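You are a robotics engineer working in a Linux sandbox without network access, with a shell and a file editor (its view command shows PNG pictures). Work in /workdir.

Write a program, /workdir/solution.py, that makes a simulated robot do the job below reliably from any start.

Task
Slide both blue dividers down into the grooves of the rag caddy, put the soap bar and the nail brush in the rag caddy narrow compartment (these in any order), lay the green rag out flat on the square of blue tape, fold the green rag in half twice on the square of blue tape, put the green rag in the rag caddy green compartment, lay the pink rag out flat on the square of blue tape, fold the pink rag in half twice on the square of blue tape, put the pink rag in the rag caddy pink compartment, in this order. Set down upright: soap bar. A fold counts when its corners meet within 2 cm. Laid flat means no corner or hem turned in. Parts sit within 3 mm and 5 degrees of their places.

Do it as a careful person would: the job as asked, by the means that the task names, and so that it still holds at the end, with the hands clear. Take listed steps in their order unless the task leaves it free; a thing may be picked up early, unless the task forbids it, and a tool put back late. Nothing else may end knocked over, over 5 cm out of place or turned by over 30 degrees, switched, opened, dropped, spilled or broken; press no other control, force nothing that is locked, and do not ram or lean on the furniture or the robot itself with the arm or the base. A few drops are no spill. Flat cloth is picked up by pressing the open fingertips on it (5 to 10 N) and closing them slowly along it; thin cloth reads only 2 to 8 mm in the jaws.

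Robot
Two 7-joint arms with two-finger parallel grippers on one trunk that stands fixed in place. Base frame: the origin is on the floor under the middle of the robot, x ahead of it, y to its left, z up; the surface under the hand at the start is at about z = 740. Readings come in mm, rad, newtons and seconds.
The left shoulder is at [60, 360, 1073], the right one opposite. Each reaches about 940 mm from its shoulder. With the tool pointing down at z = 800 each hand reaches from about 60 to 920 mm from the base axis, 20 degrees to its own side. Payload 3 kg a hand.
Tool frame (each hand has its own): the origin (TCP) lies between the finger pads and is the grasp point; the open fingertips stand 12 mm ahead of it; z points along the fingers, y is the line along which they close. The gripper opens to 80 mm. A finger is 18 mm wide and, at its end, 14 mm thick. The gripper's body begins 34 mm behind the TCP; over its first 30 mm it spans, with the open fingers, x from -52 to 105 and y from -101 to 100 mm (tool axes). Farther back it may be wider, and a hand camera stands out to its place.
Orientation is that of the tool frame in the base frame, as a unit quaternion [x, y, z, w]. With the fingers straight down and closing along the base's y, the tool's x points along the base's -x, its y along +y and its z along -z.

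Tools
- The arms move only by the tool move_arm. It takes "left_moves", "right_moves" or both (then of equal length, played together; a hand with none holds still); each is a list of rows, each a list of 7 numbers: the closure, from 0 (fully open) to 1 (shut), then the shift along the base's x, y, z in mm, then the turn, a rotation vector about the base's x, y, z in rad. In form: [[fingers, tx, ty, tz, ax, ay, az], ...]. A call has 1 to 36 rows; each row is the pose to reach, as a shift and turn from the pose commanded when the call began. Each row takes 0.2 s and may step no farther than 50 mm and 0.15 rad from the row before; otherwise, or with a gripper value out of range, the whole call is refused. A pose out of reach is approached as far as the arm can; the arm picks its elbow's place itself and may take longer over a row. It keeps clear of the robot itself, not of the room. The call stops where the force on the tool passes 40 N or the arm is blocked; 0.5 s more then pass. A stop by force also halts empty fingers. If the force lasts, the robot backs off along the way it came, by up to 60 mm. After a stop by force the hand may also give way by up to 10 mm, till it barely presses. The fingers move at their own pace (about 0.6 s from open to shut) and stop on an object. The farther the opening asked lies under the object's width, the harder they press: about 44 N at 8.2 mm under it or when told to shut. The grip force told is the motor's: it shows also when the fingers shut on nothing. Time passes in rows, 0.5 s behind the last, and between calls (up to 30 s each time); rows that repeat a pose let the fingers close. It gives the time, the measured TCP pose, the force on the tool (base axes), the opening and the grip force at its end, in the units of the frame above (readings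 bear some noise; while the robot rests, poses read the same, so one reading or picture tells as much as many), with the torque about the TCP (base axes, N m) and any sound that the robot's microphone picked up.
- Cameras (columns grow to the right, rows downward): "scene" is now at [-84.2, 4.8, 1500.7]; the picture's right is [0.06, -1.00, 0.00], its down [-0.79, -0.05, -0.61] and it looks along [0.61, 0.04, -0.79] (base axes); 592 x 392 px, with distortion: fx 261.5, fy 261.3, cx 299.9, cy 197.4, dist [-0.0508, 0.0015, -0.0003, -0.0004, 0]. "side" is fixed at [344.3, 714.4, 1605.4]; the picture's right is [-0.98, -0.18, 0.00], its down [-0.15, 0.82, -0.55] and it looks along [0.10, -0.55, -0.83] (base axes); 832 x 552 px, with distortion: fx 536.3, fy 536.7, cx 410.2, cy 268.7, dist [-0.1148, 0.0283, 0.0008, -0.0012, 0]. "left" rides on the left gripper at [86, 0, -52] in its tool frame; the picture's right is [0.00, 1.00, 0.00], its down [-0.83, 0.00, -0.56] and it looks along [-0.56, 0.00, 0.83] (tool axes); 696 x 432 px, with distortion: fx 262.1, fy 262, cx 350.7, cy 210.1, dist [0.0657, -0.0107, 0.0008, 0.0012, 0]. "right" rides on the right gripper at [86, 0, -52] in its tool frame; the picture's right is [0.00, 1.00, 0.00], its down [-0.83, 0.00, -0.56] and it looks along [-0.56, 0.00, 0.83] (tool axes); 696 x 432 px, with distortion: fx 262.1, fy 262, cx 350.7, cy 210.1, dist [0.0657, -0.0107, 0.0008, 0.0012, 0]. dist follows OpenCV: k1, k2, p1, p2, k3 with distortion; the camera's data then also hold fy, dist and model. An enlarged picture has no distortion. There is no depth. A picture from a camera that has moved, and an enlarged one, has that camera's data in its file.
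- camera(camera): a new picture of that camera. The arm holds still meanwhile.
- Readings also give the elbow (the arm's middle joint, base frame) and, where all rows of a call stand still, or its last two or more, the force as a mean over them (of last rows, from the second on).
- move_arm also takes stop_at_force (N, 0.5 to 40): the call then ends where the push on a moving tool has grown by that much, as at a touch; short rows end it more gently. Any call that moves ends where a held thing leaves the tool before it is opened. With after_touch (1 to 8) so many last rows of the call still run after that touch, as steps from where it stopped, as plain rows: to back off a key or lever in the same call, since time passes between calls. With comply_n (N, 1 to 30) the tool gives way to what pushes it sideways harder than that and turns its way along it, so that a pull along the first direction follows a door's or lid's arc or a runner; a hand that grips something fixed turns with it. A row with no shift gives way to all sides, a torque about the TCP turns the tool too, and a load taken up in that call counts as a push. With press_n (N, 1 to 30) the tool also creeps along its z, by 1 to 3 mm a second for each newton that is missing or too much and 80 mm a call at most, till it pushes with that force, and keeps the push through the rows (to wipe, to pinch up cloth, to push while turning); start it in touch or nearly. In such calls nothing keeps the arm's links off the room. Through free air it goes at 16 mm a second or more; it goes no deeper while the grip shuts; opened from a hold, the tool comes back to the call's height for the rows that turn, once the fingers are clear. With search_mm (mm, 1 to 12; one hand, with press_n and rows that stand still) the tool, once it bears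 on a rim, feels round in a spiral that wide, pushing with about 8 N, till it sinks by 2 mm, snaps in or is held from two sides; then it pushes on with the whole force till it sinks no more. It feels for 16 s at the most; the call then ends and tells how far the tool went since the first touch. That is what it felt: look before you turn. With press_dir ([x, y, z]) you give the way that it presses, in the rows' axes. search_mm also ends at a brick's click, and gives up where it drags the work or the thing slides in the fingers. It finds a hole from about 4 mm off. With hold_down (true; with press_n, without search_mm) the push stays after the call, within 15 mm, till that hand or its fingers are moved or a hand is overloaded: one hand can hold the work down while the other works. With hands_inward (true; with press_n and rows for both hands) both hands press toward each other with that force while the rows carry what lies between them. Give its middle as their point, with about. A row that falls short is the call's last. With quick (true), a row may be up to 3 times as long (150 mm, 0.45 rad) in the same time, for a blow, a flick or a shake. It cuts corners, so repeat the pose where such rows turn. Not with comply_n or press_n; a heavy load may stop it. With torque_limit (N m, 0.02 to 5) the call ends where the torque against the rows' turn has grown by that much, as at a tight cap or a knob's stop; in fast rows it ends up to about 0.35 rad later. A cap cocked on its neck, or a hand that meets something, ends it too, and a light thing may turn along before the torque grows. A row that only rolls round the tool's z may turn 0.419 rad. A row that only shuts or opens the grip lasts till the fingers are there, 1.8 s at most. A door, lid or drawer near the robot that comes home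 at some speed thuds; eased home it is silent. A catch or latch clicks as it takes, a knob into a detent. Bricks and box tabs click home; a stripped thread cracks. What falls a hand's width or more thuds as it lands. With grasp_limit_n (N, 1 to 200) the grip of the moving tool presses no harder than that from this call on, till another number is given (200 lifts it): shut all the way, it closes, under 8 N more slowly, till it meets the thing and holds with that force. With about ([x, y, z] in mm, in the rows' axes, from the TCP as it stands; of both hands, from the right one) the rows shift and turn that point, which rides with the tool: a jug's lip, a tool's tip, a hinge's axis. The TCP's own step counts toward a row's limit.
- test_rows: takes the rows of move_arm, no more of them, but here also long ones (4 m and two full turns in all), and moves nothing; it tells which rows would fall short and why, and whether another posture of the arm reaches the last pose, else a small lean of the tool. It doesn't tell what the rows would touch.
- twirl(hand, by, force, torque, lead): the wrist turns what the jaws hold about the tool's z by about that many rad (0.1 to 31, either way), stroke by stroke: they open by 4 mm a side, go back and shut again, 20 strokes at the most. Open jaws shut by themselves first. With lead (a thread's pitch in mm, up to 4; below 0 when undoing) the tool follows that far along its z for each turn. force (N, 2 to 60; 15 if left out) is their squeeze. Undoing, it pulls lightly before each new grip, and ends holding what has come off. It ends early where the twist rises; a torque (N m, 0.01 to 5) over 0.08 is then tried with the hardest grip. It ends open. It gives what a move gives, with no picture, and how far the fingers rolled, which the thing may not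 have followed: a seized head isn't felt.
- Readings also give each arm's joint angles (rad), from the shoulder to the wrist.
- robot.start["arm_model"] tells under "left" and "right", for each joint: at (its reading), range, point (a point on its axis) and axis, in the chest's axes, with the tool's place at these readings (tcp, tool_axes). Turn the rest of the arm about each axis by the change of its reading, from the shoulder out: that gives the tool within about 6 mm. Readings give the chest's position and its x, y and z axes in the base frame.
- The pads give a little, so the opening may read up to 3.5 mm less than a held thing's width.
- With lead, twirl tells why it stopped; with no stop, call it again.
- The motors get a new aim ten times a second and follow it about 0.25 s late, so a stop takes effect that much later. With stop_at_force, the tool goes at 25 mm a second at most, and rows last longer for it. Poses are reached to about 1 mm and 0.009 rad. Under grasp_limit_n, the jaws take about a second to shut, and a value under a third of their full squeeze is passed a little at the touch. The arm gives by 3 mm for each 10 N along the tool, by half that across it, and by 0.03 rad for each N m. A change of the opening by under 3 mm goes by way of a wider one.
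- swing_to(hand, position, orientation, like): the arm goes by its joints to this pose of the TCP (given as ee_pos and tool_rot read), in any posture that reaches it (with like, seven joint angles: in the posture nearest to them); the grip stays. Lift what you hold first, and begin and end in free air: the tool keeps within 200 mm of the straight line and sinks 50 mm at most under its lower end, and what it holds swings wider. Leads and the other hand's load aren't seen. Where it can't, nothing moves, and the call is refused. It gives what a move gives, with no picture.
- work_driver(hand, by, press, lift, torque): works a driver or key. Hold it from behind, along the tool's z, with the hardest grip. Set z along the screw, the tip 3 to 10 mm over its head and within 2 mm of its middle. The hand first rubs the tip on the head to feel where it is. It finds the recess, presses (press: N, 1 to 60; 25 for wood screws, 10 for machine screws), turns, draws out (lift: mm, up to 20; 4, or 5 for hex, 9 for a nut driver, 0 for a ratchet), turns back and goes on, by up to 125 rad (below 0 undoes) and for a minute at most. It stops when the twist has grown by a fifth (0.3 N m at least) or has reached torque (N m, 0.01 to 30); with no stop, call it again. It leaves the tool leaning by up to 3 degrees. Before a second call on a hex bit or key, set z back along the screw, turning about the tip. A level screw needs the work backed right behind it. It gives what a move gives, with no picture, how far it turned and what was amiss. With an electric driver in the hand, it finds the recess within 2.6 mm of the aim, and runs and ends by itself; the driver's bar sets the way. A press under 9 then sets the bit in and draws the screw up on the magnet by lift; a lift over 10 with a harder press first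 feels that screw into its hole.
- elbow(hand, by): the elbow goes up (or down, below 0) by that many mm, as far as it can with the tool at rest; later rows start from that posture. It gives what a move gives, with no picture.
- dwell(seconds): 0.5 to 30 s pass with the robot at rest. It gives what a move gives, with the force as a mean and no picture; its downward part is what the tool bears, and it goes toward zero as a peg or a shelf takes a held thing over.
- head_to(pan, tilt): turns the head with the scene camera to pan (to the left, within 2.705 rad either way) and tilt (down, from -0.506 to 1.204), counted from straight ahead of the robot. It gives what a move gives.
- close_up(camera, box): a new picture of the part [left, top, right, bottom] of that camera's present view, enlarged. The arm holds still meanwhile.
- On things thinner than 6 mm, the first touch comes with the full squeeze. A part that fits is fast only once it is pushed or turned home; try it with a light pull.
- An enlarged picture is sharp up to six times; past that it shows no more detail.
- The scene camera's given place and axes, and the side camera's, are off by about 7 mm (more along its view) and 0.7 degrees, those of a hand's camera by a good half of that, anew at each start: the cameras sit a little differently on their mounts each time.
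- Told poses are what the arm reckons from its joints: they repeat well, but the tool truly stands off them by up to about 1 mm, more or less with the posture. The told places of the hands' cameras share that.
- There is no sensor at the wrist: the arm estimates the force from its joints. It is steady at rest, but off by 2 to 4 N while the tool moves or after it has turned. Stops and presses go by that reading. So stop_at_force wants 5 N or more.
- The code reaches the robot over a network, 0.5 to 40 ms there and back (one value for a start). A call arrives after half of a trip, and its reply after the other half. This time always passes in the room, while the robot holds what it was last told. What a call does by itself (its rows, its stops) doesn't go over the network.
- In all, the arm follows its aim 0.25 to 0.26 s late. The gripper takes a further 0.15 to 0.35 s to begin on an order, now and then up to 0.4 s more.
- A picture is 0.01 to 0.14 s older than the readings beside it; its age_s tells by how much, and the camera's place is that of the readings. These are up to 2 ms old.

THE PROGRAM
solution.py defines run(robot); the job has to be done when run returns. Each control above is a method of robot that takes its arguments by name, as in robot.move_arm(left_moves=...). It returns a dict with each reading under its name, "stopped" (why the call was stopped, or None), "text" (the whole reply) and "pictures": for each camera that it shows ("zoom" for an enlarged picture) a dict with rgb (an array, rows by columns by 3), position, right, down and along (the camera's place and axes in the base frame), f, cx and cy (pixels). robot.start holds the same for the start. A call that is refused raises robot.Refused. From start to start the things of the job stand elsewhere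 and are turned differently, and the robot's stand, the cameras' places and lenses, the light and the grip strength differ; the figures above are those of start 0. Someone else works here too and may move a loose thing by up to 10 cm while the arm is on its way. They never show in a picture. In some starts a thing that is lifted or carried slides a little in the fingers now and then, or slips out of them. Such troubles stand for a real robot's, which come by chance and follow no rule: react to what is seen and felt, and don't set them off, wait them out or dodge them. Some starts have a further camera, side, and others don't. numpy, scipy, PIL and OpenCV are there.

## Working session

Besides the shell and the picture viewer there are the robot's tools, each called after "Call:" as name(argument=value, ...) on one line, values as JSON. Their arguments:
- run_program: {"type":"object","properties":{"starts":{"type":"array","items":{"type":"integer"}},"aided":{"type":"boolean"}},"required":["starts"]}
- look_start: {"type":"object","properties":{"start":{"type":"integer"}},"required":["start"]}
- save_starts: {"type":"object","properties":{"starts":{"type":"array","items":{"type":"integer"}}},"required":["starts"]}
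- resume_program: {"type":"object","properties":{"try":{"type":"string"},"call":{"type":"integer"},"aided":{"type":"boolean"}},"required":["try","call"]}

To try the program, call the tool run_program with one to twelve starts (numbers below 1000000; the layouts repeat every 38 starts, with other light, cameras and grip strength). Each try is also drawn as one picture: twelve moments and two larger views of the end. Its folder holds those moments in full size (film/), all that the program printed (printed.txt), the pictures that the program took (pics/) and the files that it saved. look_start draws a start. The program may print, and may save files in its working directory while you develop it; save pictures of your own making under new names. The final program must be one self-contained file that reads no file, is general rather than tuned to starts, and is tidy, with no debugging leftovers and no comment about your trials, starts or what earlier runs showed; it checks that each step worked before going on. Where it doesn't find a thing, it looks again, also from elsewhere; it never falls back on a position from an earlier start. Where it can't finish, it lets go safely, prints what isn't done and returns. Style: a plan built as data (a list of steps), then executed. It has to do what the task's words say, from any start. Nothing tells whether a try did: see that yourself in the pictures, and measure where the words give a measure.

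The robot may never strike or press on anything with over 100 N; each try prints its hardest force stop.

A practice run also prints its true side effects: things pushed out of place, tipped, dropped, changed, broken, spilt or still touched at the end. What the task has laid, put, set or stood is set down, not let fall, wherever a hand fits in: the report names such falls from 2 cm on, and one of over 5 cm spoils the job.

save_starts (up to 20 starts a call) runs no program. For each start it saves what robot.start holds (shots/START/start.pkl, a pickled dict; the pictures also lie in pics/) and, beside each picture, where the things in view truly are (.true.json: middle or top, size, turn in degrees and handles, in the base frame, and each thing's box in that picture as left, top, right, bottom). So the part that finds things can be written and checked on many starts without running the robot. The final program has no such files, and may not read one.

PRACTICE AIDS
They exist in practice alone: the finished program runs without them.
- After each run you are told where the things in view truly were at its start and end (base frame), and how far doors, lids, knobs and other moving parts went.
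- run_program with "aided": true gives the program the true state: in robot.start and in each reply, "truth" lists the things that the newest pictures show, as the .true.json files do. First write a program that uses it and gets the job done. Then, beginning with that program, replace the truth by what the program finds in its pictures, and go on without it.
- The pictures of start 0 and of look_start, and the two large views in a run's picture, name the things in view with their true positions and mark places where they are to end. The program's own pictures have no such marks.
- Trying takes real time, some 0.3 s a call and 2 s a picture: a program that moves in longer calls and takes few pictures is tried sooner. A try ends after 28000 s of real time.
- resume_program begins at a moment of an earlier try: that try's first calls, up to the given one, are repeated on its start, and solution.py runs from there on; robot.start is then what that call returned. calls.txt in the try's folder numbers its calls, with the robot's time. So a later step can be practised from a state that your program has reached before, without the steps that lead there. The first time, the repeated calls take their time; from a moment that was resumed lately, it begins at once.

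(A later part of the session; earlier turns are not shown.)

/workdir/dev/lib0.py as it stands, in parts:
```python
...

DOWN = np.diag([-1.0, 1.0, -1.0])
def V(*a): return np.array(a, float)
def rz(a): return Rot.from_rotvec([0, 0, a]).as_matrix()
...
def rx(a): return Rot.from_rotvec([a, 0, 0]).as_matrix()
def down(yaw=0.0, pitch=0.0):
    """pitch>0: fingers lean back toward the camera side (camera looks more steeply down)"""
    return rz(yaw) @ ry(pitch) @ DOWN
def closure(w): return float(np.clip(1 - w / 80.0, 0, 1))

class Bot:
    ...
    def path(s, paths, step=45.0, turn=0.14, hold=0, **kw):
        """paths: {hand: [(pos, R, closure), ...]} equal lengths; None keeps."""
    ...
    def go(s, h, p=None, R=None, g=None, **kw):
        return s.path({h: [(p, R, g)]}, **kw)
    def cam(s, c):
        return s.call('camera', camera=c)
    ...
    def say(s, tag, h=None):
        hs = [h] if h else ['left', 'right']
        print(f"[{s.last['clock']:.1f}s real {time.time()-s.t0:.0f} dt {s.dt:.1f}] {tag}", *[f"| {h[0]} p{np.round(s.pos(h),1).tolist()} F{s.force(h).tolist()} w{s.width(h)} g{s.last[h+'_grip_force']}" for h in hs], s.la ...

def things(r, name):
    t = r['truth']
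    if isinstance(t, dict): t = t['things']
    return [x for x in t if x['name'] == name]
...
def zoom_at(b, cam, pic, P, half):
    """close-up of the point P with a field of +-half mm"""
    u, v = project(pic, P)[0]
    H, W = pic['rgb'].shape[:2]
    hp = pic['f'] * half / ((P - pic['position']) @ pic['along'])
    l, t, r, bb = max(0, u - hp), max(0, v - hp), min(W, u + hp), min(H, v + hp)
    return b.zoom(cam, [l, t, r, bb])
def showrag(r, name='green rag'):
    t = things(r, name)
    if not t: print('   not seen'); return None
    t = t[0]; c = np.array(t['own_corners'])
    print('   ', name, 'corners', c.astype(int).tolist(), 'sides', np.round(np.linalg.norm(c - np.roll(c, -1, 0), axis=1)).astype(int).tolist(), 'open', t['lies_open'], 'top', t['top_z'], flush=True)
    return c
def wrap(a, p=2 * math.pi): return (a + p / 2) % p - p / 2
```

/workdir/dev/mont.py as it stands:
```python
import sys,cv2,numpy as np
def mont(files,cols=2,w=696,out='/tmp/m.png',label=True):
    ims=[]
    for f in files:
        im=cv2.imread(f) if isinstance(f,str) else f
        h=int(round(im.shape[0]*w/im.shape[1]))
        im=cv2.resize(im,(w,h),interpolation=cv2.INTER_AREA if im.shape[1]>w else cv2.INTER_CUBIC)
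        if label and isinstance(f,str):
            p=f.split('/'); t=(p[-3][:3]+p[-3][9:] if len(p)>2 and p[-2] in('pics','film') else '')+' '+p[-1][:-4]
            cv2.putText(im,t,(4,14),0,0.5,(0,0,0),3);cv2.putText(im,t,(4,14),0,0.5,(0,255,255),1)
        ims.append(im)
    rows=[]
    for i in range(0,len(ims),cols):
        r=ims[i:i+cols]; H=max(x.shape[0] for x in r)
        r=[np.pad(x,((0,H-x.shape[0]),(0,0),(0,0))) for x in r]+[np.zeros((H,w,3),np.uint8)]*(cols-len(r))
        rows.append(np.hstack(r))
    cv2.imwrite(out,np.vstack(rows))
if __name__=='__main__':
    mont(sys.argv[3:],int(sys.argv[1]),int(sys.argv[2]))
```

Call:
run_program(starts=[12,13,7,6], aided=true)

```text
start 12: the program ran to its end; ended at 22 s after 17 calls; force stops 0; side effects: none; picture: runs/003_start12/film.png
truly, at the start (base frame, mm): rag caddy middle [577.0, 291.0, 760.0], turned -73.0 degrees; divider middle [764.0, -98.0, 769.0], turned 63.0 degrees; divider middle [725.0, -78.0, 769.0], turned 63.0 degrees; soap bar middle [805.0, 30.0, 764.0], turned 153.0 degrees; rag caddy narrow compartment top [743.0, 341.0, 746.0], turned -73.0 degrees; nail brush middle [834.0, 87.0, 764.0], turned 153.0 degrees; green rag middle [403.0, -366.0, 758.0], its own corners [[357.0, -450.0, 742.0], [389.0, -370.0, 741.0], [381.0, -243.0, 741.0], [408.0, -431.0, 773.0]], 25% lying open; square of blue tape top [490.0, -40.0, 740.0], turned -90.0 degrees; rag caddy green compartment top [473.0, 259.0, 746.0], turned -73.0 degrees; pink rag middle [617.0, -429.0, 758.0], its own corners [[653.0, -455.0, 741.0], [631.0, -344.0, 741.0], [637.0, -381.0, 743.0], [562.0, -499.0, 741.0]], 27% lying open; rag caddy pink compartment top [639.0, 310.0, 746.0], turned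 -73.0 degrees; divider board middle [774.0, -30.0, 750.0], turned 63.0 degrees
truly, at the end (base frame, mm): rag caddy middle [577.0, 291.0, 760.0], turned -73.0 degrees; divider middle [764.0, -98.0, 769.0], turned 63.0 degrees; divider middle [725.0, -78.0, 769.0], turned 63.0 degrees; soap bar middle [805.0, 30.0, 764.0], turned 153.0 degrees; rag caddy narrow compartment top [743.0, 341.0, 746.0], turned -73.0 degrees; nail brush middle [834.0, 87.0, 764.0], turned 153.0 degrees; green rag middle [494.0, -111.0, 752.0], its own corners [[496.0, 51.0, 743.0], [502.0, -4.0, 743.0], [431.0, -239.0, 741.0], [514.0, -178.0, 741.0]], 41% lying open; square of blue tape top [490.0, -40.0, 740.0], turned -90.0 degrees; rag caddy green compartment top [473.0, 259.0, 746.0], turned -73.0 degrees; pink rag middle [617.0, -429.0, 758.0], its own corners [[653.0, -455.0, 741.0], [631.0, -344.0, 741.0], [637.0, -381.0, 743.0], [562.0, -499.0, 741.0]], 27% lying open; rag caddy pink compartment top [639.0, 310.0, 746.0], turned -73.0 degrees
[2.6s real 2 dt 1.8] over | l p[450.0, 450.2, 1050.3] F[-0.3, -0.2, 1.0] w80.0 g0.0 | r p[384.5, -261.1, 860.0] F[1.5, 3.0, -0.1] w49.9 g0.1 
[3.7s real 4 dt 1.3] low | l p[449.5, 450.1, 1050.0] F[0.1, -0.3, 1.6] w80.0 g0.0 | r p[383.4, -261.0, 765.3] F[-0.3, 2.4, 0.7] w49.9 g0.0 
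[5.0s real 7 dt 2.5] touch | r p[384.0, -260.4, 754.9] F[-0.1, 0.7, 1.3] w49.9 g0.0 stopped in row 1 (right hand): the force on the tool changed by as much as was asked; the commanded pose now lies on the row's line, as far along as the tool got
[6.3s real 11 dt 4.3] shut | r p[384.7, -259.6, 754.8] F[0.4, 0.3, 3.1] w2.3 g20.1 
[10.7s real 24 dt 11.8] lift | r p[489.8, -140.5, 1229.5] F[0.9, -2.0, 0.2] w2.3 g20.0 
    green rag corners [[540, -130, 941], [527, -136, 977], [479, -113, 1145], [477, -165, 1098]] sides [39, 176, 70, 173] open 0.14 top 1239.0
[14.2s real 36 dt 9.7] turn | r p[489.8, -140.8, 1229.4] F[2.5, -4.3, 0.6] w2.3 g20.2 
    green rag corners [[486, -82, 940], [494, -103, 976], [458, -158, 1149], [503, -159, 1097]] sides [42, 185, 69, 176] open 0.14 top 1238.0
[19.1s real 50 dt 13.3] lay | r p[489.5, -259.5, 765.0] F[2.1, -3.6, 1.9] w2.3 g19.5 
[21.7s real 53 dt 3.3] let go | r p[490.7, -290.7, 1000.2] F[1.0, -3.8, 1.0] w50.1 g0.1 
    green rag corners [[496, 51, 743], [502, -4, 743], [431, -239, 741], [514, -178, 741]] sides [55, 245, 103, 230] open 0.41 top 773.0

start 13: the program ran to its end; ended at 23 s after 17 calls; force stops 0; side effects: none; picture: runs/003_start13/film.png
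truly, at the start (base frame, mm): rag caddy middle [612.0, 223.0, 760.0], turned 75.0 degrees; divider middle [828.0, -83.0, 769.0], turned -94.0 degrees; divider middle [872.0, -86.0, 769.0], turned -94.0 degrees; soap bar middle [841.0, -217.0, 764.0], turned -4.0 degrees; rag caddy narrow compartment top [444.0, 267.0, 746.0], turned 75.0 degrees; nail brush middle [837.0, -281.0, 764.0], turned -4.0 degrees; green rag middle [351.0, -393.0, 757.0], its own corners [[315.0, -489.0, 741.0], [326.0, -415.0, 741.0], [320.0, -277.0, 741.0], [331.0, -465.0, 761.0]], 26% lying open; square of blue tape top [440.0, -90.0, 740.0], turned -90.0 degrees; rag caddy green compartment top [717.0, 196.0, 746.0], turned 75.0 degrees; pink rag middle [541.0, -398.0, 758.0], its own corners [[589.0, -446.0, 741.0], [600.0, -308.0, 748.0], [562.0, -336.0, 756.0], [459.0, -473.0, 741.0]], 36% lying open; rag caddy pink compartment top [549.0, 240.0, 746.0], turned 75.0 degrees
truly, at the end (base frame, mm): rag caddy middle [612.0, 223.0, 760.0], turned 75.0 degrees; divider middle [828.0, -83.0, 769.0], turned -94.0 degrees; divider middle [872.0, -86.0, 769.0], turned -94.0 degrees; soap bar middle [841.0, -217.0, 764.0], turned -4.0 degrees; rag caddy narrow compartment top [444.0, 267.0, 746.0], turned 75.0 degrees; nail brush middle [837.0, -281.0, 764.0], turned -4.0 degrees; green rag middle [446.0, -166.0, 751.0], its own corners [[443.0, -5.0, 741.0], [459.0, -65.0, 741.0], [385.0, -289.0, 741.0], [463.0, -199.0, 741.0]], 41% lying open; square of blue tape top [440.0, -90.0, 740.0], turned -90.0 degrees; rag caddy green compartment top [717.0, 196.0, 746.0], turned 75.0 degrees; pink rag middle [540.0, -398.0, 758.0], its own corners [[589.0, -446.0, 741.0], [600.0, -308.0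, 748.0], [562.0, -336.0, 756.0], [457.0, -473.0, 741.0]], 36% lying open; rag caddy pink compartment top [549.0, 240.0, 746.0], turned 75.0 degrees
[2.8s real 2 dt 1.9] over | l p[449.6, 449.2, 1050.4] F[-0.1, -1.8, -0.6] w80.0 g0.0 | r p[324.4, -294.8, 859.7] F[0.1, 0.4, 3.8] w50.0 g0.0 
[4.0s real 4 dt 1.5] low | l p[449.9, 449.3, 1050.4] F[-2.2, -0.1, -0.4] w80.0 g0.1 | r p[324.4, -293.7, 765.3] F[0.0, 1.0, 3.1] w50.0 g0.1 
[5.1s real 7 dt 2.7] touch | r p[325.0, -294.5, 762.1] F[-2.6, -1.2, -0.4] w50.0 g0.1 stopped in row 1 (right hand): the force on the tool changed by as much as was asked; the commanded pose now lies on the row's line, as far along as the tool got
[6.7s real 11 dt 4.5] shut | r p[325.1, -294.5, 762.2] F[-1.9, -0.8, 0.0] w2.1 g36.4 
[11.3s real 25 dt 13.2] lift | r p[439.8, -189.9, 1229.9] F[0.1, 0.3, -3.8] w2.1 g37.2 
    green rag corners [[489, -169, 939], [471, -198, 971], [426, -191, 1136], [449, -259, 1100]] sides [47, 171, 80, 189] open 0.14 top 1234.0
[14.8s real 38 dt 9.1] turn | r p[439.4, -189.7, 1229.7] F[1.1, 0.5, -6.6] w2.0 g37.1 
    green rag corners [[412, -135, 939], [452, -160, 970], [436, -206, 1137], [509, -186, 1100]] sides [56, 174, 84, 195] open 0.14 top 1234.0
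[19.8s real 52 dt 13.4] lay | r p[439.4, -309.7, 764.9] F[0.3, -0.3, -4.8] w2.0 g36.6 
[22.4s real 55 dt 2.9] let go | r p[440.2, -340.4, 999.7] F[0.7, 0.8, -5.0] w49.7 g0.1 
    green rag corners [[443, -5, 741], [459, -65, 741], [385, -289, 741], [463, -199, 741]] sides [62, 236, 119, 195] open 0.41 top 772.0

start 7: the program ran to its end; ended at 27 s after 17 calls; force stops 0; side effects: none; picture: runs/003_start7/film.png
truly, at the start (base frame, mm): rag caddy middle [426.0, 270.0, 760.0], turned 16.0 degrees; divider middle [817.0, 86.0, 769.0], turned -137.0 degrees; divider middle [847.0, 54.0, 769.0], turned -137.0 degrees; soap bar middle [734.0, -20.0, 764.0], turned -47.0 degrees; rag caddy narrow compartment top [378.0, 437.0, 746.0], turned 16.0 degrees; nail brush middle [688.0, -64.0, 764.0], turned -47.0 degrees; green rag middle [342.0, -401.0, 758.0], its own corners [[287.0, -483.0, 742.0], [326.0, -406.0, 741.0], [331.0, -285.0, 741.0], [345.0, -462.0, 762.0]], 25% lying open; square of blue tape top [440.0, -90.0, 740.0], turned -90.0 degrees; rag caddy green compartment top [456.0, 165.0, 746.0], turned 16.0 degrees; pink rag middle [551.0, -442.0, 756.0], its own corners [[591.0, -467.0, 741.0], [577.0, -343.0, 742.0], [569.0, -385.0, 743.0], [483.0, -537.0, 741.0]], 36% lying open; rag caddy pink compartment top [408.0, 332.0, 746.0], turned 16.0 degrees; divider board middle [784.0, 26.0, 750.0], turned -137.0 degrees
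truly, at the end (base frame, mm): rag caddy middle [426.0, 270.0, 760.0], turned 16.0 degrees; divider middle [817.0, 86.0, 769.0], turned -137.0 degrees; divider middle [847.0, 54.0, 769.0], turned -137.0 degrees; soap bar middle [734.0, -20.0, 764.0], turned -47.0 degrees; rag caddy narrow compartment top [378.0, 437.0, 746.0], turned 16.0 degrees; nail brush middle [688.0, -64.0, 764.0], turned -47.0 degrees; green rag middle [433.0, -171.0, 750.0], its own corners [[387.0, -22.0, 741.0], [448.0, -120.0, 741.0], [431.0, -325.0, 761.0], [519.0, -162.0, 742.0]], 39% lying open; square of blue tape top [440.0, -90.0, 740.0], turned -90.0 degrees; rag caddy green compartment top [456.0, 165.0, 746.0], turned 16.0 degrees; pink rag middle [551.0, -442.0, 756.0], its own corners [[591.0, -467.0, 741.0], [577.0, -343.0, 742.0], [569.0, -385.0, 743.0], [483.0, -537.0, 741.0]], 36% lying open; rag caddy pink compartment top [408.0, 332.0, 746.0], turned 16.0 degrees
[3.0s real 2 dt 2.1] over | l p[449.5, 449.7, 1050.6] F[1.7, -0.3, -0.3] w79.9 g0.0 | r p[332.8, -303.3, 860.0] F[-4.4, 0.4, 0.0] w50.0 g0.0 
[4.6s real 4 dt 1.4] low | l p[449.5, 449.9, 1050.4] F[2.5, 1.8, -2.5] w79.9 g0.0 | r p[333.1, -303.1, 765.1] F[-5.1, 0.2, 0.4] w50.0 g0.0 
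[5.9s real 7 dt 3.0] touch | r p[333.2, -302.3, 754.6] F[-0.9, 0.6, 3.7] w50.2 g0.2 stopped in row 1 (right hand): the force on the tool changed by as much as was asked; the commanded pose now lies on the row's line, as far along as the tool got
[11.4s real 21 dt 14.2] shut | r p[333.5, -302.7, 754.9] F[-0.9, 1.8, 5.7] w3.8 g7.1 
[16.1s real 37 dt 13.9] lift | r p[439.7, -189.9, 1228.7] F[5.2, -0.3, -1.0] w3.5 g5.9 
    green rag corners [[447, -140, 942], [463, -212, 995], [429, -190, 1228], [501, -222, 1092]] sides [91, 236, 157, 179] open 0.13 top 1236.0
[19.5s real 47 dt 8.0] turn | r p[439.8, -190.0, 1228.5] F[9.8, -2.2, 0.9] w3.5 g5.2 
    green rag corners [[388, -181, 941], [461, -171, 995], [441, -202, 1227], [477, -132, 1091]] sides [91, 235, 157, 181] open 0.13 top 1236.0
[24.6s real 61 dt 13.2] lay | r p[439.8, -310.0, 765.6] F[9.2, -2.4, 1.0] w3.5 g4.9 
[27.1s real 64 dt 3.4] let go | r p[440.3, -339.9, 999.9] F[10.5, -1.5, 0.5] w50.2 g0.0 
    green rag corners [[387, -22, 741], [448, -120, 741], [431, -325, 761], [519, -162, 742]] sides [115, 207, 186, 192] open 0.39 top 772.0

start 6: the program ran to its end; ended at 30 s after 17 calls; force stops 0; side effects: none; picture: runs/003_start6/film.png
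truly, at the start (base frame, mm): rag caddy middle [485.0, 325.0, 760.0], turned -81.0 degrees; divider middle [691.0, -113.0, 769.0], turned 7.0 degrees; divider middle [685.0, -70.0, 769.0], turned 7.0 degrees; soap bar middle [820.0, -76.0, 764.0], turned 97.0 degrees; rag caddy narrow compartment top [656.0, 351.0, 746.0], turned -81.0 degrees; nail brush middle [884.0, -68.0, 764.0], turned 97.0 degrees; green rag middle [362.0, -323.0, 758.0], its own corners [[298.0, -394.0, 741.0], [335.0, -336.0, 741.0], [379.0, -216.0, 741.0], [331.0, -315.0, 774.0]], 24% lying open; square of blue tape top [440.0, -90.0, 740.0], turned -90.0 degrees; rag caddy green compartment top [377.0, 308.0, 746.0], turned -81.0 degrees; pink rag middle [557.0, -342.0, 757.0], its own corners [[593.0, -379.0, 743.0], [603.0, -256.0, 748.0], [549.0, -236.0, 742.0], [483.0, -444.0, 741.0]], 36% lying open; rag caddy pink compartment top [549.0, 335.0, 746.0], turned -81.0 degrees; divider board middle [753.0, -84.0, 750.0], turned 7.0 degrees
truly, at the end (base frame, mm): rag caddy middle [485.0, 325.0, 760.0], turned -81.0 degrees; divider middle [691.0, -113.0, 769.0], turned 7.0 degrees; divider middle [685.0, -70.0, 769.0], turned 7.0 degrees; soap bar middle [820.0, -76.0, 764.0], turned 97.0 degrees; rag caddy narrow compartment top [656.0, 351.0, 746.0], turned -81.0 degrees; nail brush middle [884.0, -68.0, 764.0], turned 97.0 degrees; green rag middle [456.0, -236.0, 748.0], its own corners [[504.0, -123.0, 741.0], [439.0, -107.0, 743.0], [395.0, -269.0, 744.0], [420.0, -279.0, 741.0]], 32% lying open; square of blue tape top [440.0, -90.0, 740.0], turned -90.0 degrees; rag caddy green compartment top [377.0, 308.0, 746.0], turned -81.0 degrees; pink rag middle [556.0, -345.0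, 757.0], its own corners [[593.0, -379.0, 742.0], [603.0, -256.0, 749.0], [520.0, -251.0, 774.0], [482.0, -445.0, 741.0]], 33% lying open; rag caddy pink compartment top [549.0, 335.0, 746.0], turned -81.0 degrees
[2.8s real 2 dt 2.2] over | l p[450.3, 450.2, 1049.2] F[1.3, -0.9, -0.2] w80.1 g0.0 | r p[376.2, -233.7, 859.9] F[-2.9, 0.2, -0.6] w49.9 g0.1 
[3.9s real 4 dt 1.0] low | l p[450.0, 450.0, 1049.6] F[-0.1, -0.3, 1.0] w80.1 g0.0 | r p[376.3, -233.9, 765.4] F[-3.0, -0.3, 2.0] w49.9 g0.0 
[5.3s real 7 dt 3.1] touch | r p[377.3, -233.9, 754.8] F[-0.7, 1.7, 1.6] w49.9 g0.3 stopped in row 1 (right hand): the force on the tool changed by as much as was asked; the commanded pose now lies on the row's line, as far along as the tool got
[10.8s real 21 dt 14.1] shut | r p[377.6, -233.9, 754.7] F[-0.4, 0.0, 3.9] w4.2 g7.1 
[15.3s real 35 dt 12.3] lift | r p[439.3, -190.0, 1228.9] F[1.0, -0.3, -2.0] w4.0 g7.1 
    green rag corners [[388, -221, 960], [398, -144, 990], [448, -204, 1156], [387, -179, 1151]] sides [83, 183, 66, 196] open 0.11 top 1243.0
[18.7s real 47 dt 9.5] turn | r p[439.6, -190.4, 1228.8] F[-1.6, 1.8, -0.8] w3.7 g6.6 
    green rag corners [[467, -240, 958], [392, -224, 989], [450, -183, 1154], [429, -241, 1148]] sides [83, 180, 62, 194] open 0.1 top 1241.0
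[23.7s real 62 dt 14.8] lay | r p[439.5, -309.6, 765.1] F[-1.4, 1.5, 1.3] w3.7 g6.6 
[30.4s real 78 dt 15.8] let go | r p[439.9, -340.2, 999.8] F[-1.3, 2.1, -0.8] w50.4 g0.0 
    green rag corners [[504, -123, 741], [439, -107, 743], [395, -269, 744], [420, -279, 741]] sides [67, 168, 27, 177] open 0.32 top 779.0
```

```bash
cd /workdir; ls runs; tail -n 30 runs/00[3-6]*/printed.txt | cut -c1-220
```

```text
002_start0
003_start12
003_start13
003_start6
003_start7
==> runs/003_start12/printed.txt <==
[2.6s real 2 dt 1.8] over | l p[450.0, 450.2, 1050.3] F[-0.3, -0.2, 1.0] w80.0 g0.0 | r p[384.5, -261.1, 860.0] F[1.5, 3.0, -0.1] w49.9 g0.1 
[3.7s real 4 dt 1.3] low | l p[449.5, 450.1, 1050.0] F[0.1, -0.3, 1.6] w80.0 g0.0 | r p[383.4, -261.0, 765.3] F[-0.3, 2.4, 0.7] w49.9 g0.0 
[5.0s real 7 dt 2.5] touch | r p[384.0, -260.4, 754.9] F[-0.1, 0.7, 1.3] w49.9 g0.0 stopped in row 1 (right hand): the force on the tool changed by as much as was asked; the commanded pose now lies on the row's line, as 
[6.3s real 11 dt 4.3] shut | r p[384.7, -259.6, 754.8] F[0.4, 0.3, 3.1] w2.3 g20.1 
[10.7s real 24 dt 11.8] lift | r p[489.8, -140.5, 1229.5] F[0.9, -2.0, 0.2] w2.3 g20.0 
    green rag corners [[540, -130, 941], [527, -136, 977], [479, -113, 1145], [477, -165, 1098]] sides [39, 176, 70, 173] open 0.14 top 1239.0
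[14.2s real 36 dt 9.7] turn | r p[489.8, -140.8, 1229.4] F[2.5, -4.3, 0.6] w2.3 g20.2 
    green rag corners [[486, -82, 940], [494, -103, 976], [458, -158, 1149], [503, -159, 1097]] sides [42, 185, 69, 176] open 0.14 top 1238.0
[19.1s real 50 dt 13.3] lay | r p[489.5, -259.5, 765.0] F[2.1, -3.6, 1.9] w2.3 g19.5 
[21.7s real 53 dt 3.3] let go | r p[490.7, -290.7, 1000.2] F[1.0, -3.8, 1.0] w50.1 g0.1 
    green rag corners [[496, 51, 743], [502, -4, 743], [431, -239, 741], [514, -178, 741]] sides [55, 245, 103, 230] open 0.41 top 773.0

==> runs/003_start13/printed.txt <==
[2.8s real 2 dt 1.9] over | l p[449.6, 449.2, 1050.4] F[-0.1, -1.8, -0.6] w80.0 g0.0 | r p[324.4, -294.8, 859.7] F[0.1, 0.4, 3.8] w50.0 g0.0 
[4.0s real 4 dt 1.5] low | l p[449.9, 449.3, 1050.4] F[-2.2, -0.1, -0.4] w80.0 g0.1 | r p[324.4, -293.7, 765.3] F[0.0, 1.0, 3.1] w50.0 g0.1 
[5.1s real 7 dt 2.7] touch | r p[325.0, -294.5, 762.1] F[-2.6, -1.2, -0.4] w50.0 g0.1 stopped in row 1 (right hand): the force on the tool changed by as much as was asked; the commanded pose now lies on the row's line, a
[6.7s real 11 dt 4.5] shut | r p[325.1, -294.5, 762.2] F[-1.9, -0.8, 0.0] w2.1 g36.4 
[11.3s real 25 dt 13.2] lift | r p[439.8, -189.9, 1229.9] F[0.1, 0.3, -3.8] w2.1 g37.2 
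    green rag corners [[489, -169, 939], [471, -198, 971], [426, -191, 1136], [449, -259, 1100]] sides [47, 171, 80, 189] open 0.14 top 1234.0
[14.8s real 38 dt 9.1] turn | r p[439.4, -189.7, 1229.7] F[1.1, 0.5, -6.6] w2.0 g37.1 
    green rag corners [[412, -135, 939], [452, -160, 970], [436, -206, 1137], [509, -186, 1100]] sides [56, 174, 84, 195] open 0.14 top 1234.0
[19.8s real 52 dt 13.4] lay | r p[439.4, -309.7, 764.9] F[0.3, -0.3, -4.8] w2.0 g36.6 
[22.4s real 55 dt 2.9] let go | r p[440.2, -340.4, 999.7] F[0.7, 0.8, -5.0] w49.7 g0.1 
    green rag corners [[443, -5, 741], [459, -65, 741], [385, -289, 741], [463, -199, 741]] sides [62, 236, 119, 195] open 0.41 top 772.0

==> runs/003_start6/printed.txt <==
[2.8s real 2 dt 2.2] over | l p[450.3, 450.2, 1049.2] F[1.3, -0.9, -0.2] w80.1 g0.0 | r p[376.2, -233.7, 859.9] F[-2.9, 0.2, -0.6] w49.9 g0.1 
[3.9s real 4 dt 1.0] low | l p[450.0, 450.0, 1049.6] F[-0.1, -0.3, 1.0] w80.1 g0.0 | r p[376.3, -233.9, 765.4] F[-3.0, -0.3, 2.0] w49.9 g0.0 
[5.3s real 7 dt 3.1] touch | r p[377.3, -233.9, 754.8] F[-0.7, 1.7, 1.6] w49.9 g0.3 stopped in row 1 (right hand): the force on the tool changed by as much as was asked; the commanded pose now lies on the row's line, as 
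[10.8s real 21 dt 14.1] shut | r p[377.6, -233.9, 754.7] F[-0.4, 0.0, 3.9] w4.2 g7.1 
[15.3s real 35 dt 12.3] lift | r p[439.3, -190.0, 1228.9] F[1.0, -0.3, -2.0] w4.0 g7.1 
    green rag corners [[388, -221, 960], [398, -144, 990], [448, -204, 1156], [387, -179, 1151]] sides [83, 183, 66, 196] open 0.11 top 1243.0
[18.7s real 47 dt 9.5] turn | r p[439.6, -190.4, 1228.8] F[-1.6, 1.8, -0.8] w3.7 g6.6 
    green rag corners [[467, -240, 958], [392, -224, 989], [450, -183, 1154], [429, -241, 1148]] sides [83, 180, 62, 194] open 0.1 top 1241.0
[23.7s real 62 dt 14.8] lay | r p[439.5, -309.6, 765.1] F[-1.4, 1.5, 1.3] w3.7 g6.6 
[30.4s real 78 dt 15.8] let go | r p[439.9, -340.2, 999.8] F[-1.3, 2.1, -0.8] w50.4 g0.0 
    green rag corners [[504, -123, 741], [439, -107, 743], [395, -269, 744], [420, -279, 741]] sides [67, 168, 27, 177] open 0.32 top 779.0

==> runs/003_start7/printed.txt <==
[3.0s real 2 dt 2.1] over | l p[449.5, 449.7, 1050.6] F[1.7, -0.3, -0.3] w79.9 g0.0 | r p[332.8, -303.3, 860.0] F[-4.4, 0.4, 0.0] w50.0 g0.0 
[4.6s real 4 dt 1.4] low | l p[449.5, 449.9, 1050.4] F[2.5, 1.8, -2.5] w79.9 g0.0 | r p[333.1, -303.1, 765.1] F[-5.1, 0.2, 0.4] w50.0 g0.0 
[5.9s real 7 dt 3.0] touch | r p[333.2, -302.3, 754.6] F[-0.9, 0.6, 3.7] w50.2 g0.2 stopped in row 1 (right hand): the force on the tool changed by as much as was asked; the commanded pose now lies on the row's line, as 
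[11.4s real 21 dt 14.2] shut | r p[333.5, -302.7, 754.9] F[-0.9, 1.8, 5.7] w3.8 g7.1 
[16.1s real 37 dt 13.9] lift | r p[439.7, -189.9, 1228.7] F[5.2, -0.3, -1.0] w3.5 g5.9 
    green rag corners [[447, -140, 942], [463, -212, 995], [429, -190, 1228], [501, -222, 1092]] sides [91, 236, 157, 179] open 0.13 top 1236.0
[19.5s real 47 dt 8.0] turn | r p[439.8, -190.0, 1228.5] F[9.8, -2.2, 0.9] w3.5 g5.2 
    green rag corners [[388, -181, 941], [461, -171, 995], [441, -202, 1227], [477, -132, 1091]] sides [91, 235, 157, 181] open 0.13 top 1236.0
[24.6s real 61 dt 13.2] lay | r p[439.8, -310.0, 765.6] F[9.2, -2.4, 1.0] w3.5 g4.9 
[27.1s real 64 dt 3.4] let go | r p[440.3, -339.9, 999.9] F[10.5, -1.5, 0.5] w50.2 g0.0 
    green rag corners [[387, -22, 741], [448, -120, 741], [431, -325, 761], [519, -162, 742]] sides [115, 207, 186, 192] open 0.39 top 772.0
```

```bash
cd /workdir/runs; ls 003_start12/pics/*.png | xargs -n1 basename | tr '\n' ' '; f=""; for s in 12 7 6; do f="$f $(ls 003_start$s/pics/*_right.png | sed -n '2,4p') $(ls 003_start$s/pics/*_zoom.png)"; done; python3 ../dev/mont.py 6 330 $f
```

```text
000_left.png 000_right.png 000_scene.png 000_side.png 002_right.png 007_right.png 010_scene.png 011_zoom.png 012_right.png 014_zoom.png 018_scene.png 019_zoom.png 020_right.png 
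```

View /tmp/m.png

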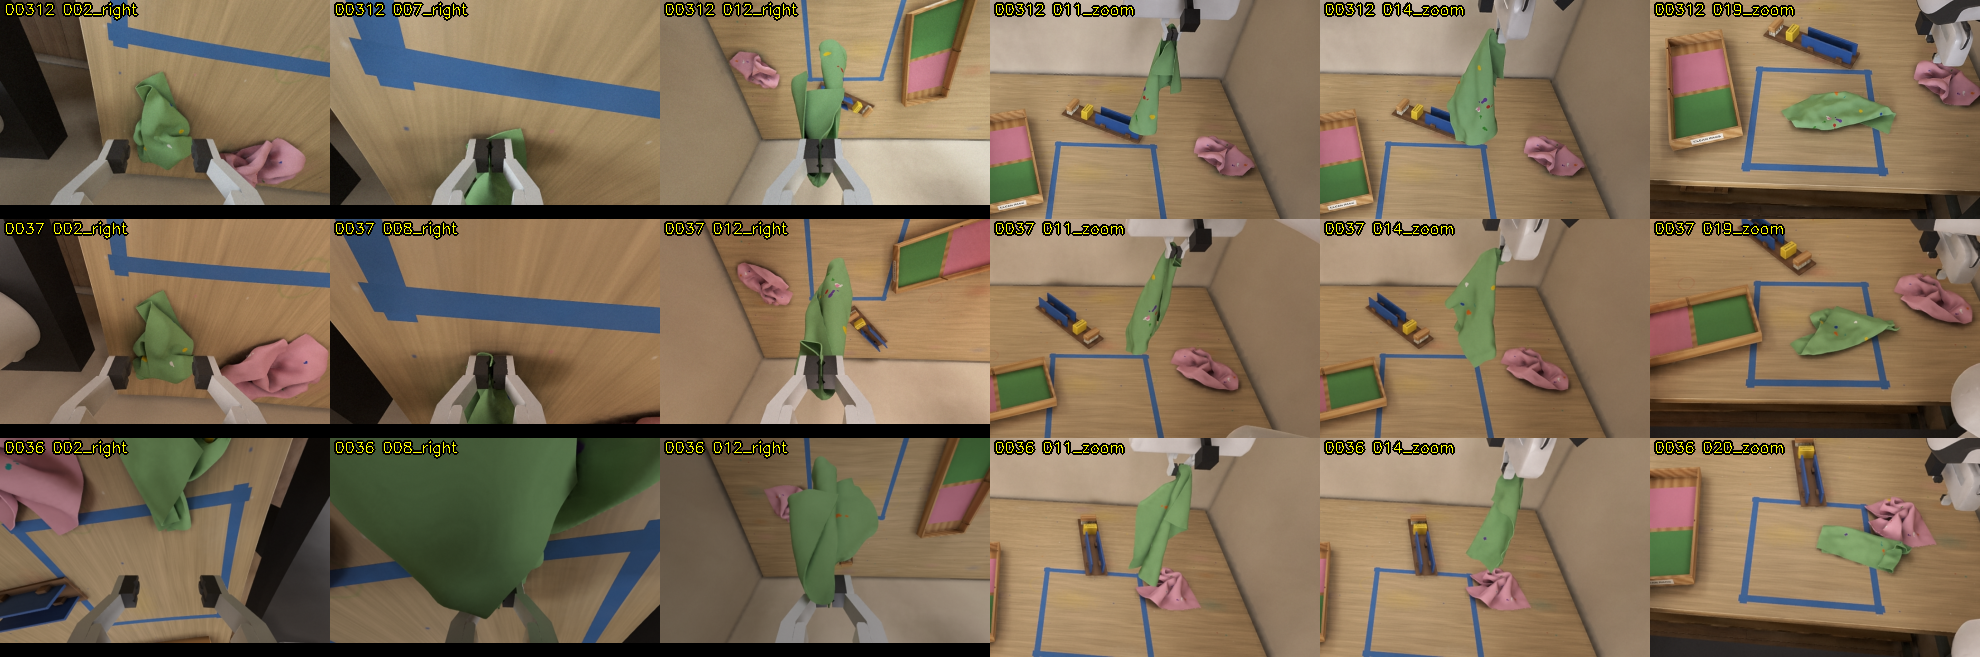

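```bash
cd /workdir/runs; python3 ../dev/mont.py 3 640 003_start7/pics/011_zoom.png 003_start7/pics/014_zoom.png 003_start7/pics/019_zoom.png 003_start7/pics/002_right.png 003_start7/pics/020_right.png 003_start12/pics/020_right.png; python3 -c "
import cv2;print(cv2.imread('003_start7/pics/011_zoom.png').shape)"; cat 003_start7/pics/011_zoom.json
```

```text
(393, 592, 3)
{"position": [-83.0, 0.9, 1502.1], "right": [0.011, -0.9999, 0.0], "down": [-0.7799, -0.0086, -0.6259], "along": [0.6259, 0.0069, -0.7799], "f": 511.7, "cx": 147.3, "cy": 276.0, "age_s": 0.084}
```

View /tmp/m.png

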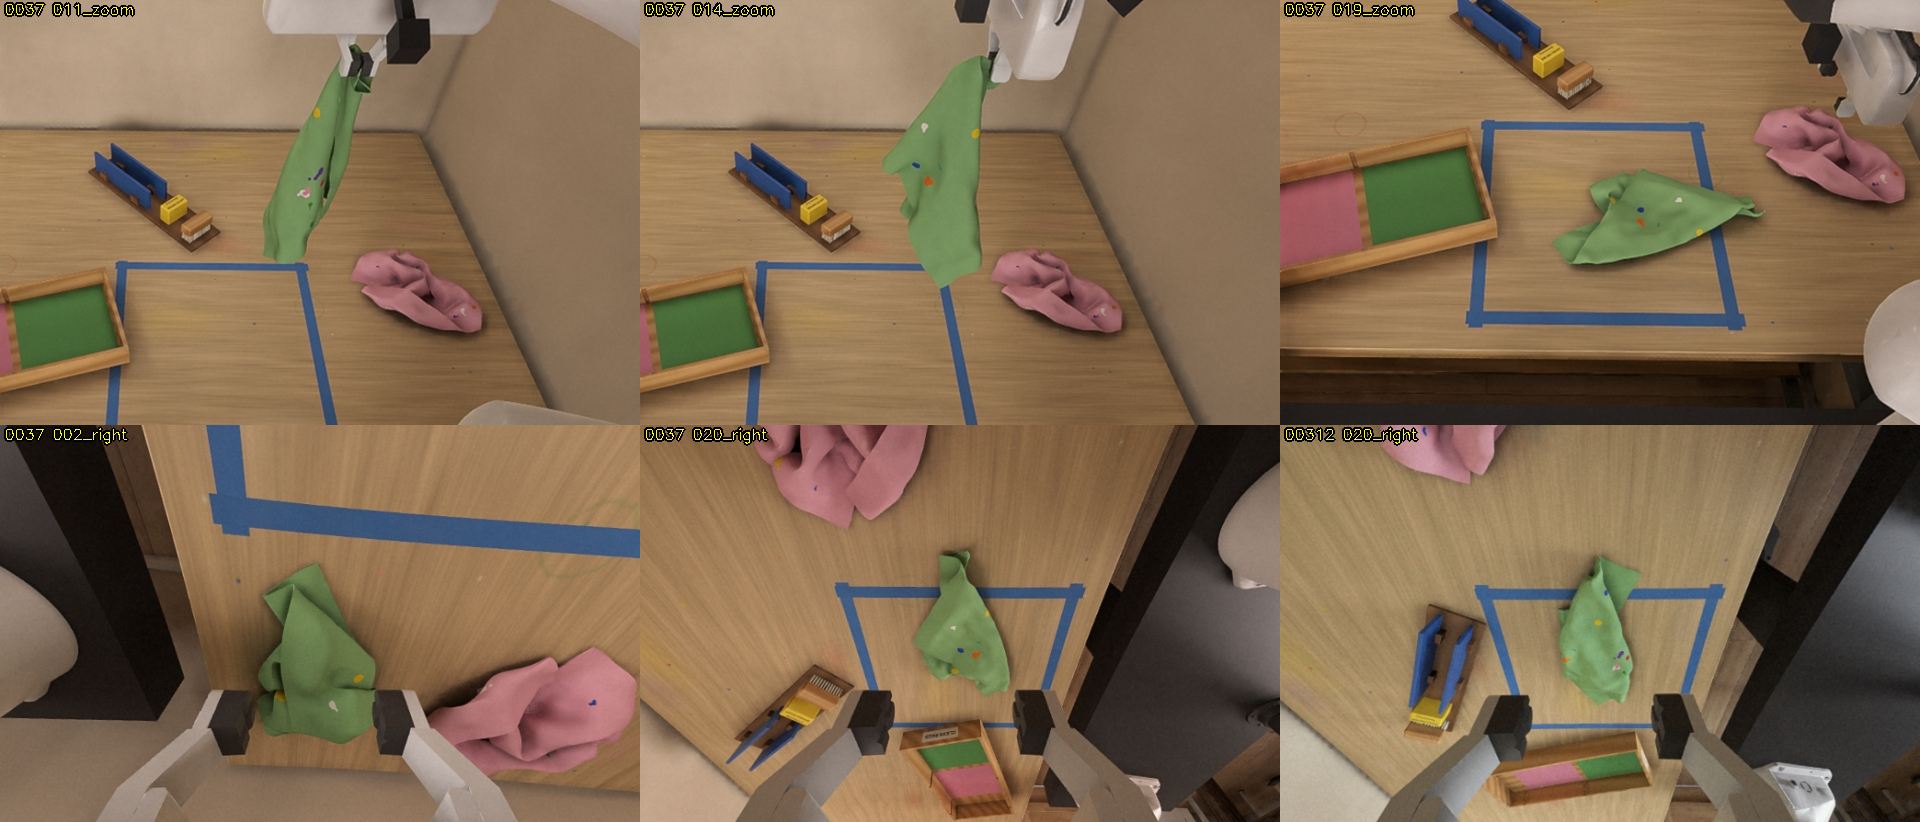

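```bash
cd /workdir/dev; python3 - <<'E'
s=open('lib0.py').read()
s=s.replace('DOWN = np','''_log = open('log.txt', 'w')
_print = print
def print(*a, **k):
    k.pop('flush', None)
    _print(*a, **k, file=_log, flush=True)
DOWN = np''',1)
s+='''
def side(h, tilt, az=0.0, cam_up=True):
    """fingers pointing toward the other hand's side, tilted from straight down by tilt; closing line level"""
    sg = 1 if h == 'left' else -1
    if cam_up: return rz(az) @ rx(-sg * tilt) @ down(sg * math.pi / 2)
    return rz(az) @ rx(-sg * tilt) @ down(-sg * math.pi / 2)
def joints(b, h): return b.last[h + '_joint angles']
'''
open('lib0.py','w').write(s)
E
cat > e3.py <<'E'
def run(robot):
    b = Bot(robot)
    G = things(robot.start, 'green rag')[0]
    T = V(*things(robot.start, 'square of blue tape')[0]['top'])
    c = V(*G['centre']); oc = np.array(G['own_corners'])
    k = np.argmax(np.linalg.norm(oc[:, :2] - c[:2], axis=1))
    p = oc[k]; d = (c - p); d[2] = 0; d /= np.linalg.norm(d)
    q = p + 15 * d
    yaw = wrap(math.atan2(d[1], d[0]) + math.pi / 2, math.pi) - math.pi / 2
    b.path({'right': [(V(q[0], q[1], 860), down(wrap(yaw, math.pi)), closure(50))], 'left': [(V(500, 300, 1050), down(0), 0)]}); b.say('over')
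    b.go('right', V(q[0], q[1], 755)); b.say('low')
    b.go('right', g=1.0); b.say('shut', 'right')
    b.path({'right': [(V(q[0], q[1], 1000),), (V(520, -40, 1250), down(0))], 'left': [(None, down(-1.57)), (V(520, 200, 1000), side('left', 1.57, cam_up=False))]}, hold=3); b.say('lift')
    print(joints(b, 'left'), b.last['left_elbow'])
    r = b.cam('left'); oc = showrag(r)
    b.cam('scene')
    p = oc[np.argmin(oc[:, 2])] + V(0, 0, 14)
    b.path({'left': [(p + V(0, 90, 0),), (p + V(0, 0, 0),)]}); b.say('at tip')
    r = b.cam('left'); showrag(r)
    b.go('left', g=1.0); b.say('shut')
    r = b.cam('left'); showrag(r)
    b.path({'right': [(V(520, -200, 1150),), (None, None, 0.0), (V(520, -300, 1200),)]}); b.say('let go')
    b.path({'left': [(V(520, 40, 1150),), (V(520, 40, 1270), down(-1.57))], 'right': [(V(520, -250, 1100), down(1.57)), (V(520, -200, 980), side('right', 1.57, cam_up=False))]}, hold=3); b.say('hang')
    print(joints(b, 'right'), b.last['right_elbow'])
    for a in range(5):
        r = b.cam('right'); showrag(r)
        r = b.cam('scene')
        zoom_at(b, 'scene', r['pictures']['scene'], V(520, 40, 1060), 200)
        b.go('left', R=down(-1.57 + 0.6 * (a + 1)), hold=1)
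E
cat lib0.py e3.py > ../solution.py
```

```text
(no output)
```

Call:
run_program(starts=[12,13,7,6], aided=true)

```text
start 12: the program ran to its end; ended at 34 s after 32 calls; force stops 0; side effects: rag green is still touched; picture: runs/004_start12/film.png
truly, at the start (base frame, mm): rag caddy middle [577.0, 291.0, 760.0], turned -73.0 degrees; divider middle [764.0, -98.0, 769.0], turned 63.0 degrees; divider middle [725.0, -78.0, 769.0], turned 63.0 degrees; soap bar middle [805.0, 30.0, 764.0], turned 153.0 degrees; rag caddy narrow compartment top [743.0, 341.0, 746.0], turned -73.0 degrees; nail brush middle [834.0, 87.0, 764.0], turned 153.0 degrees; green rag middle [403.0, -366.0, 758.0], its own corners [[357.0, -450.0, 742.0], [389.0, -370.0, 741.0], [381.0, -243.0, 741.0], [408.0, -431.0, 773.0]], 25% lying open; square of blue tape top [490.0, -40.0, 740.0], turned -90.0 degrees; rag caddy green compartment top [473.0, 259.0, 746.0], turned -73.0 degrees; pink rag middle [617.0, -429.0, 758.0], its own corners [[653.0, -455.0, 741.0], [631.0, -344.0, 741.0], [637.0, -381.0, 743.0], [562.0, -499.0, 741.0]], 27% lying open; rag caddy pink compartment top [639.0, 310.0, 746.0], turned -73.0 degrees; divider board middle [774.0, -30.0, 750.0], turned 63.0 degrees
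truly, at the end (base frame, mm): rag caddy middle [577.0, 291.0, 760.0], turned -73.0 degrees; divider middle [764.0, -98.0, 769.0], turned 63.0 degrees; divider middle [725.0, -78.0, 769.0], turned 63.0 degrees; soap bar middle [805.0, 30.0, 764.0], turned 153.0 degrees; rag caddy narrow compartment top [743.0, 341.0, 746.0], turned -73.0 degrees; nail brush middle [834.0, 87.0, 764.0], turned 153.0 degrees; green rag middle [515.0, 60.0, 1071.0], its own corners [[529.0, 31.0, 1252.0], [552.0, 33.0, 1000.0], [464.0, 86.0, 900.0], [596.0, 37.0, 1035.0]], 12% lying open; square of blue tape top [490.0, -40.0, 740.0], turned -90.0 degrees; rag caddy green compartment top [473.0, 259.0, 746.0], turned -73.0 degrees; pink rag middle [617.0, -429.0, 758.0], its own corners [[653.0, -455.0, 741.0], [631.0, -344.0, 741.0], [637.0, -381.0, 743.0], [562.0, -499.0, 741.0]], 27% lying open; rag caddy pink compartment top [639.0, 310.0, 746.0], turned -73.0 degrees; divider board middle [774.0, -30.0, 750.0], turned 63.0 degrees

start 13: the program ran to its end; ended at 34 s after 32 calls; force stops 0; side effects: rag green is still touched; picture: runs/004_start13/film.png
truly, at the start (base frame, mm): rag caddy middle [612.0, 223.0, 760.0], turned 75.0 degrees; divider middle [828.0, -83.0, 769.0], turned -94.0 degrees; divider middle [872.0, -86.0, 769.0], turned -94.0 degrees; soap bar middle [841.0, -217.0, 764.0], turned -4.0 degrees; rag caddy narrow compartment top [444.0, 267.0, 746.0], turned 75.0 degrees; nail brush middle [837.0, -281.0, 764.0], turned -4.0 degrees; green rag middle [351.0, -393.0, 757.0], its own corners [[315.0, -489.0, 741.0], [326.0, -415.0, 741.0], [320.0, -277.0, 741.0], [331.0, -465.0, 761.0]], 26% lying open; square of blue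 tape top [440.0, -90.0, 740.0], turned -90.0 degrees; rag caddy green compartment top [717.0, 196.0, 746.0], turned 75.0 degrees; pink rag middle [541.0, -398.0, 758.0], its own corners [[589.0, -446.0, 741.0], [600.0, -308.0, 748.0], [562.0, -336.0, 756.0], [459.0, -473.0, 741.0]], 36% lying open; rag caddy pink compartment top [549.0, 240.0, 746.0], turned 75.0 degrees
truly, at the end (base frame, mm): rag caddy middle [612.0, 223.0, 760.0], turned 75.0 degrees; divider middle [828.0, -83.0, 769.0], turned -94.0 degrees; divider middle [872.0, -86.0, 769.0], turned -94.0 degrees; soap bar middle [841.0, -217.0, 764.0], turned -4.0 degrees; rag caddy narrow compartment top [444.0, 267.0, 746.0], turned 75.0 degrees; nail brush middle [837.0, -281.0, 764.0], turned -4.0 degrees; green rag middle [529.0, 58.0, 1102.0], its own corners [[514.0, 29.0, 1244.0], [475.0, 19.0, 1075.0], [551.0, 91.0, 930.0], [532.0, 46.0, 1019.0]], 13% lying open; square of blue tape top [440.0, -90.0, 740.0], turned -90.0 degrees; rag caddy green compartment top [717.0, 196.0, 746.0], turned 75.0 degrees; pink rag middle [540.0, -398.0, 758.0], its own corners [[589.0, -446.0, 741.0], [600.0, -308.0, 748.0], [562.0, -336.0, 756.0], [457.0, -473.0, 741.0]], 36% lying open; rag caddy pink compartment top [549.0, 240.0, 746.0], turned 75.0 degrees; divider board middle [845.0, -149.0, 750.0], turned -94.0 degrees

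start 7: the program ran to its end; ended at 34 s after 32 calls; force stops 0; side effects: rag green is still touched; picture: runs/004_start7/film.png
truly, at the start (base frame, mm): rag caddy middle [426.0, 270.0, 760.0], turned 16.0 degrees; divider middle [817.0, 86.0, 769.0], turned -137.0 degrees; divider middle [847.0, 54.0, 769.0], turned -137.0 degrees; soap bar middle [734.0, -20.0, 764.0], turned -47.0 degrees; rag caddy narrow compartment top [378.0, 437.0, 746.0], turned 16.0 degrees; nail brush middle [688.0, -64.0, 764.0], turned -47.0 degrees; green rag middle [342.0, -401.0, 758.0], its own corners [[287.0, -483.0, 742.0], [326.0, -406.0, 741.0], [331.0, -285.0, 741.0], [345.0, -462.0, 762.0]], 25% lying open; square of blue tape top [440.0, -90.0, 740.0], turned -90.0 degrees; rag caddy green compartment top [456.0, 165.0, 746.0], turned 16.0 degrees; pink rag middle [551.0, -442.0, 756.0], its own corners [[591.0, -467.0, 741.0], [577.0, -343.0, 742.0], [569.0, -385.0, 743.0], [483.0, -537.0, 741.0]], 36% lying open; rag caddy pink compartment top [408.0, 332.0, 746.0], turned 16.0 degrees; divider board middle [784.0, 26.0, 750.0], turned -137.0 degrees
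truly, at the end (base frame, mm): rag caddy middle [426.0, 270.0, 760.0], turned 16.0 degrees; divider middle [817.0, 86.0, 769.0], turned -137.0 degrees; divider middle [847.0, 54.0, 769.0], turned -137.0 degrees; soap bar middle [734.0, -20.0, 764.0], turned -47.0 degrees; rag caddy narrow compartment top [378.0, 437.0, 746.0], turned 16.0 degrees; nail brush middle [688.0, -64.0, 764.0], turned -47.0 degrees; green rag middle [520.0, 62.0, 1100.0], its own corners [[518.0, 31.0, 1274.0], [495.0, 22.0, 1044.0], [499.0, 65.0, 926.0], [564.0, 118.0, 1046.0]], 10% lying open; square of blue tape top [440.0, -90.0, 740.0], turned -90.0 degrees; rag caddy green compartment top [456.0, 165.0, 746.0], turned 16.0 degrees; pink rag middle [551.0, -442.0, 756.0], its own corners [[591.0, -467.0, 741.0], [577.0, -343.0, 742.0], [569.0, -385.0, 743.0], [483.0, -537.0, 741.0]], 36% lying open; rag caddy pink compartment top [408.0, 332.0, 746.0], turned 16.0 degrees; divider board middle [784.0, 26.0, 750.0], turned -137.0 degrees

start 6: the program ran to its end; ended at 33 s after 32 calls; force stops 0; side effects: rag green is still touched; picture: runs/004_start6/film.png
truly, at the start (base frame, mm): rag caddy middle [485.0, 325.0, 760.0], turned -81.0 degrees; divider middle [691.0, -113.0, 769.0], turned 7.0 degrees; divider middle [685.0, -70.0, 769.0], turned 7.0 degrees; soap bar middle [820.0, -76.0, 764.0], turned 97.0 degrees; rag caddy narrow compartment top [656.0, 351.0, 746.0], turned -81.0 degrees; nail brush middle [884.0, -68.0, 764.0], turned 97.0 degrees; green rag middle [362.0, -323.0, 758.0], its own corners [[298.0, -394.0, 741.0], [335.0, -336.0, 741.0], [379.0, -216.0, 741.0], [331.0, -315.0, 774.0]], 24% lying open; square of blue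 tape top [440.0, -90.0, 740.0], turned -90.0 degrees; rag caddy green compartment top [377.0, 308.0, 746.0], turned -81.0 degrees; pink rag middle [557.0, -342.0, 757.0], its own corners [[593.0, -379.0, 743.0], [603.0, -256.0, 748.0], [549.0, -236.0, 742.0], [483.0, -444.0, 741.0]], 36% lying open; rag caddy pink compartment top [549.0, 335.0, 746.0], turned -81.0 degrees; divider board middle [753.0, -84.0, 750.0], turned 7.0 degrees
truly, at the end (base frame, mm): rag caddy middle [485.0, 325.0, 760.0], turned -81.0 degrees; divider middle [691.0, -113.0, 769.0], turned 7.0 degrees; divider middle [685.0, -70.0, 769.0], turned 7.0 degrees; soap bar middle [820.0, -76.0, 764.0], turned 97.0 degrees; rag caddy narrow compartment top [656.0, 351.0, 746.0], turned -81.0 degrees; nail brush middle [884.0, -68.0, 764.0], turned 97.0 degrees; green rag middle [520.0, 65.0, 1111.0], its own corners [[519.0, 32.0, 1277.0], [538.0, 22.0, 1067.0], [515.0, 21.0, 938.0], [586.0, 87.0, 1050.0]], 10% lying open; square of blue tape top [440.0, -90.0, 740.0], turned -90.0 degrees; rag caddy green compartment top [377.0, 308.0, 746.0], turned -81.0 degrees; pink rag middle [557.0, -342.0, 757.0], its own corners [[593.0, -379.0, 743.0], [603.0, -256.0, 748.0], [549.0, -236.0, 742.0], [483.0, -444.0, 741.0]], 36% lying open; rag caddy pink compartment top [549.0, 335.0, 746.0], turned -81.0 degrees; divider board middle [753.0, -84.0, 750.0], turned 7.0 degrees
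```

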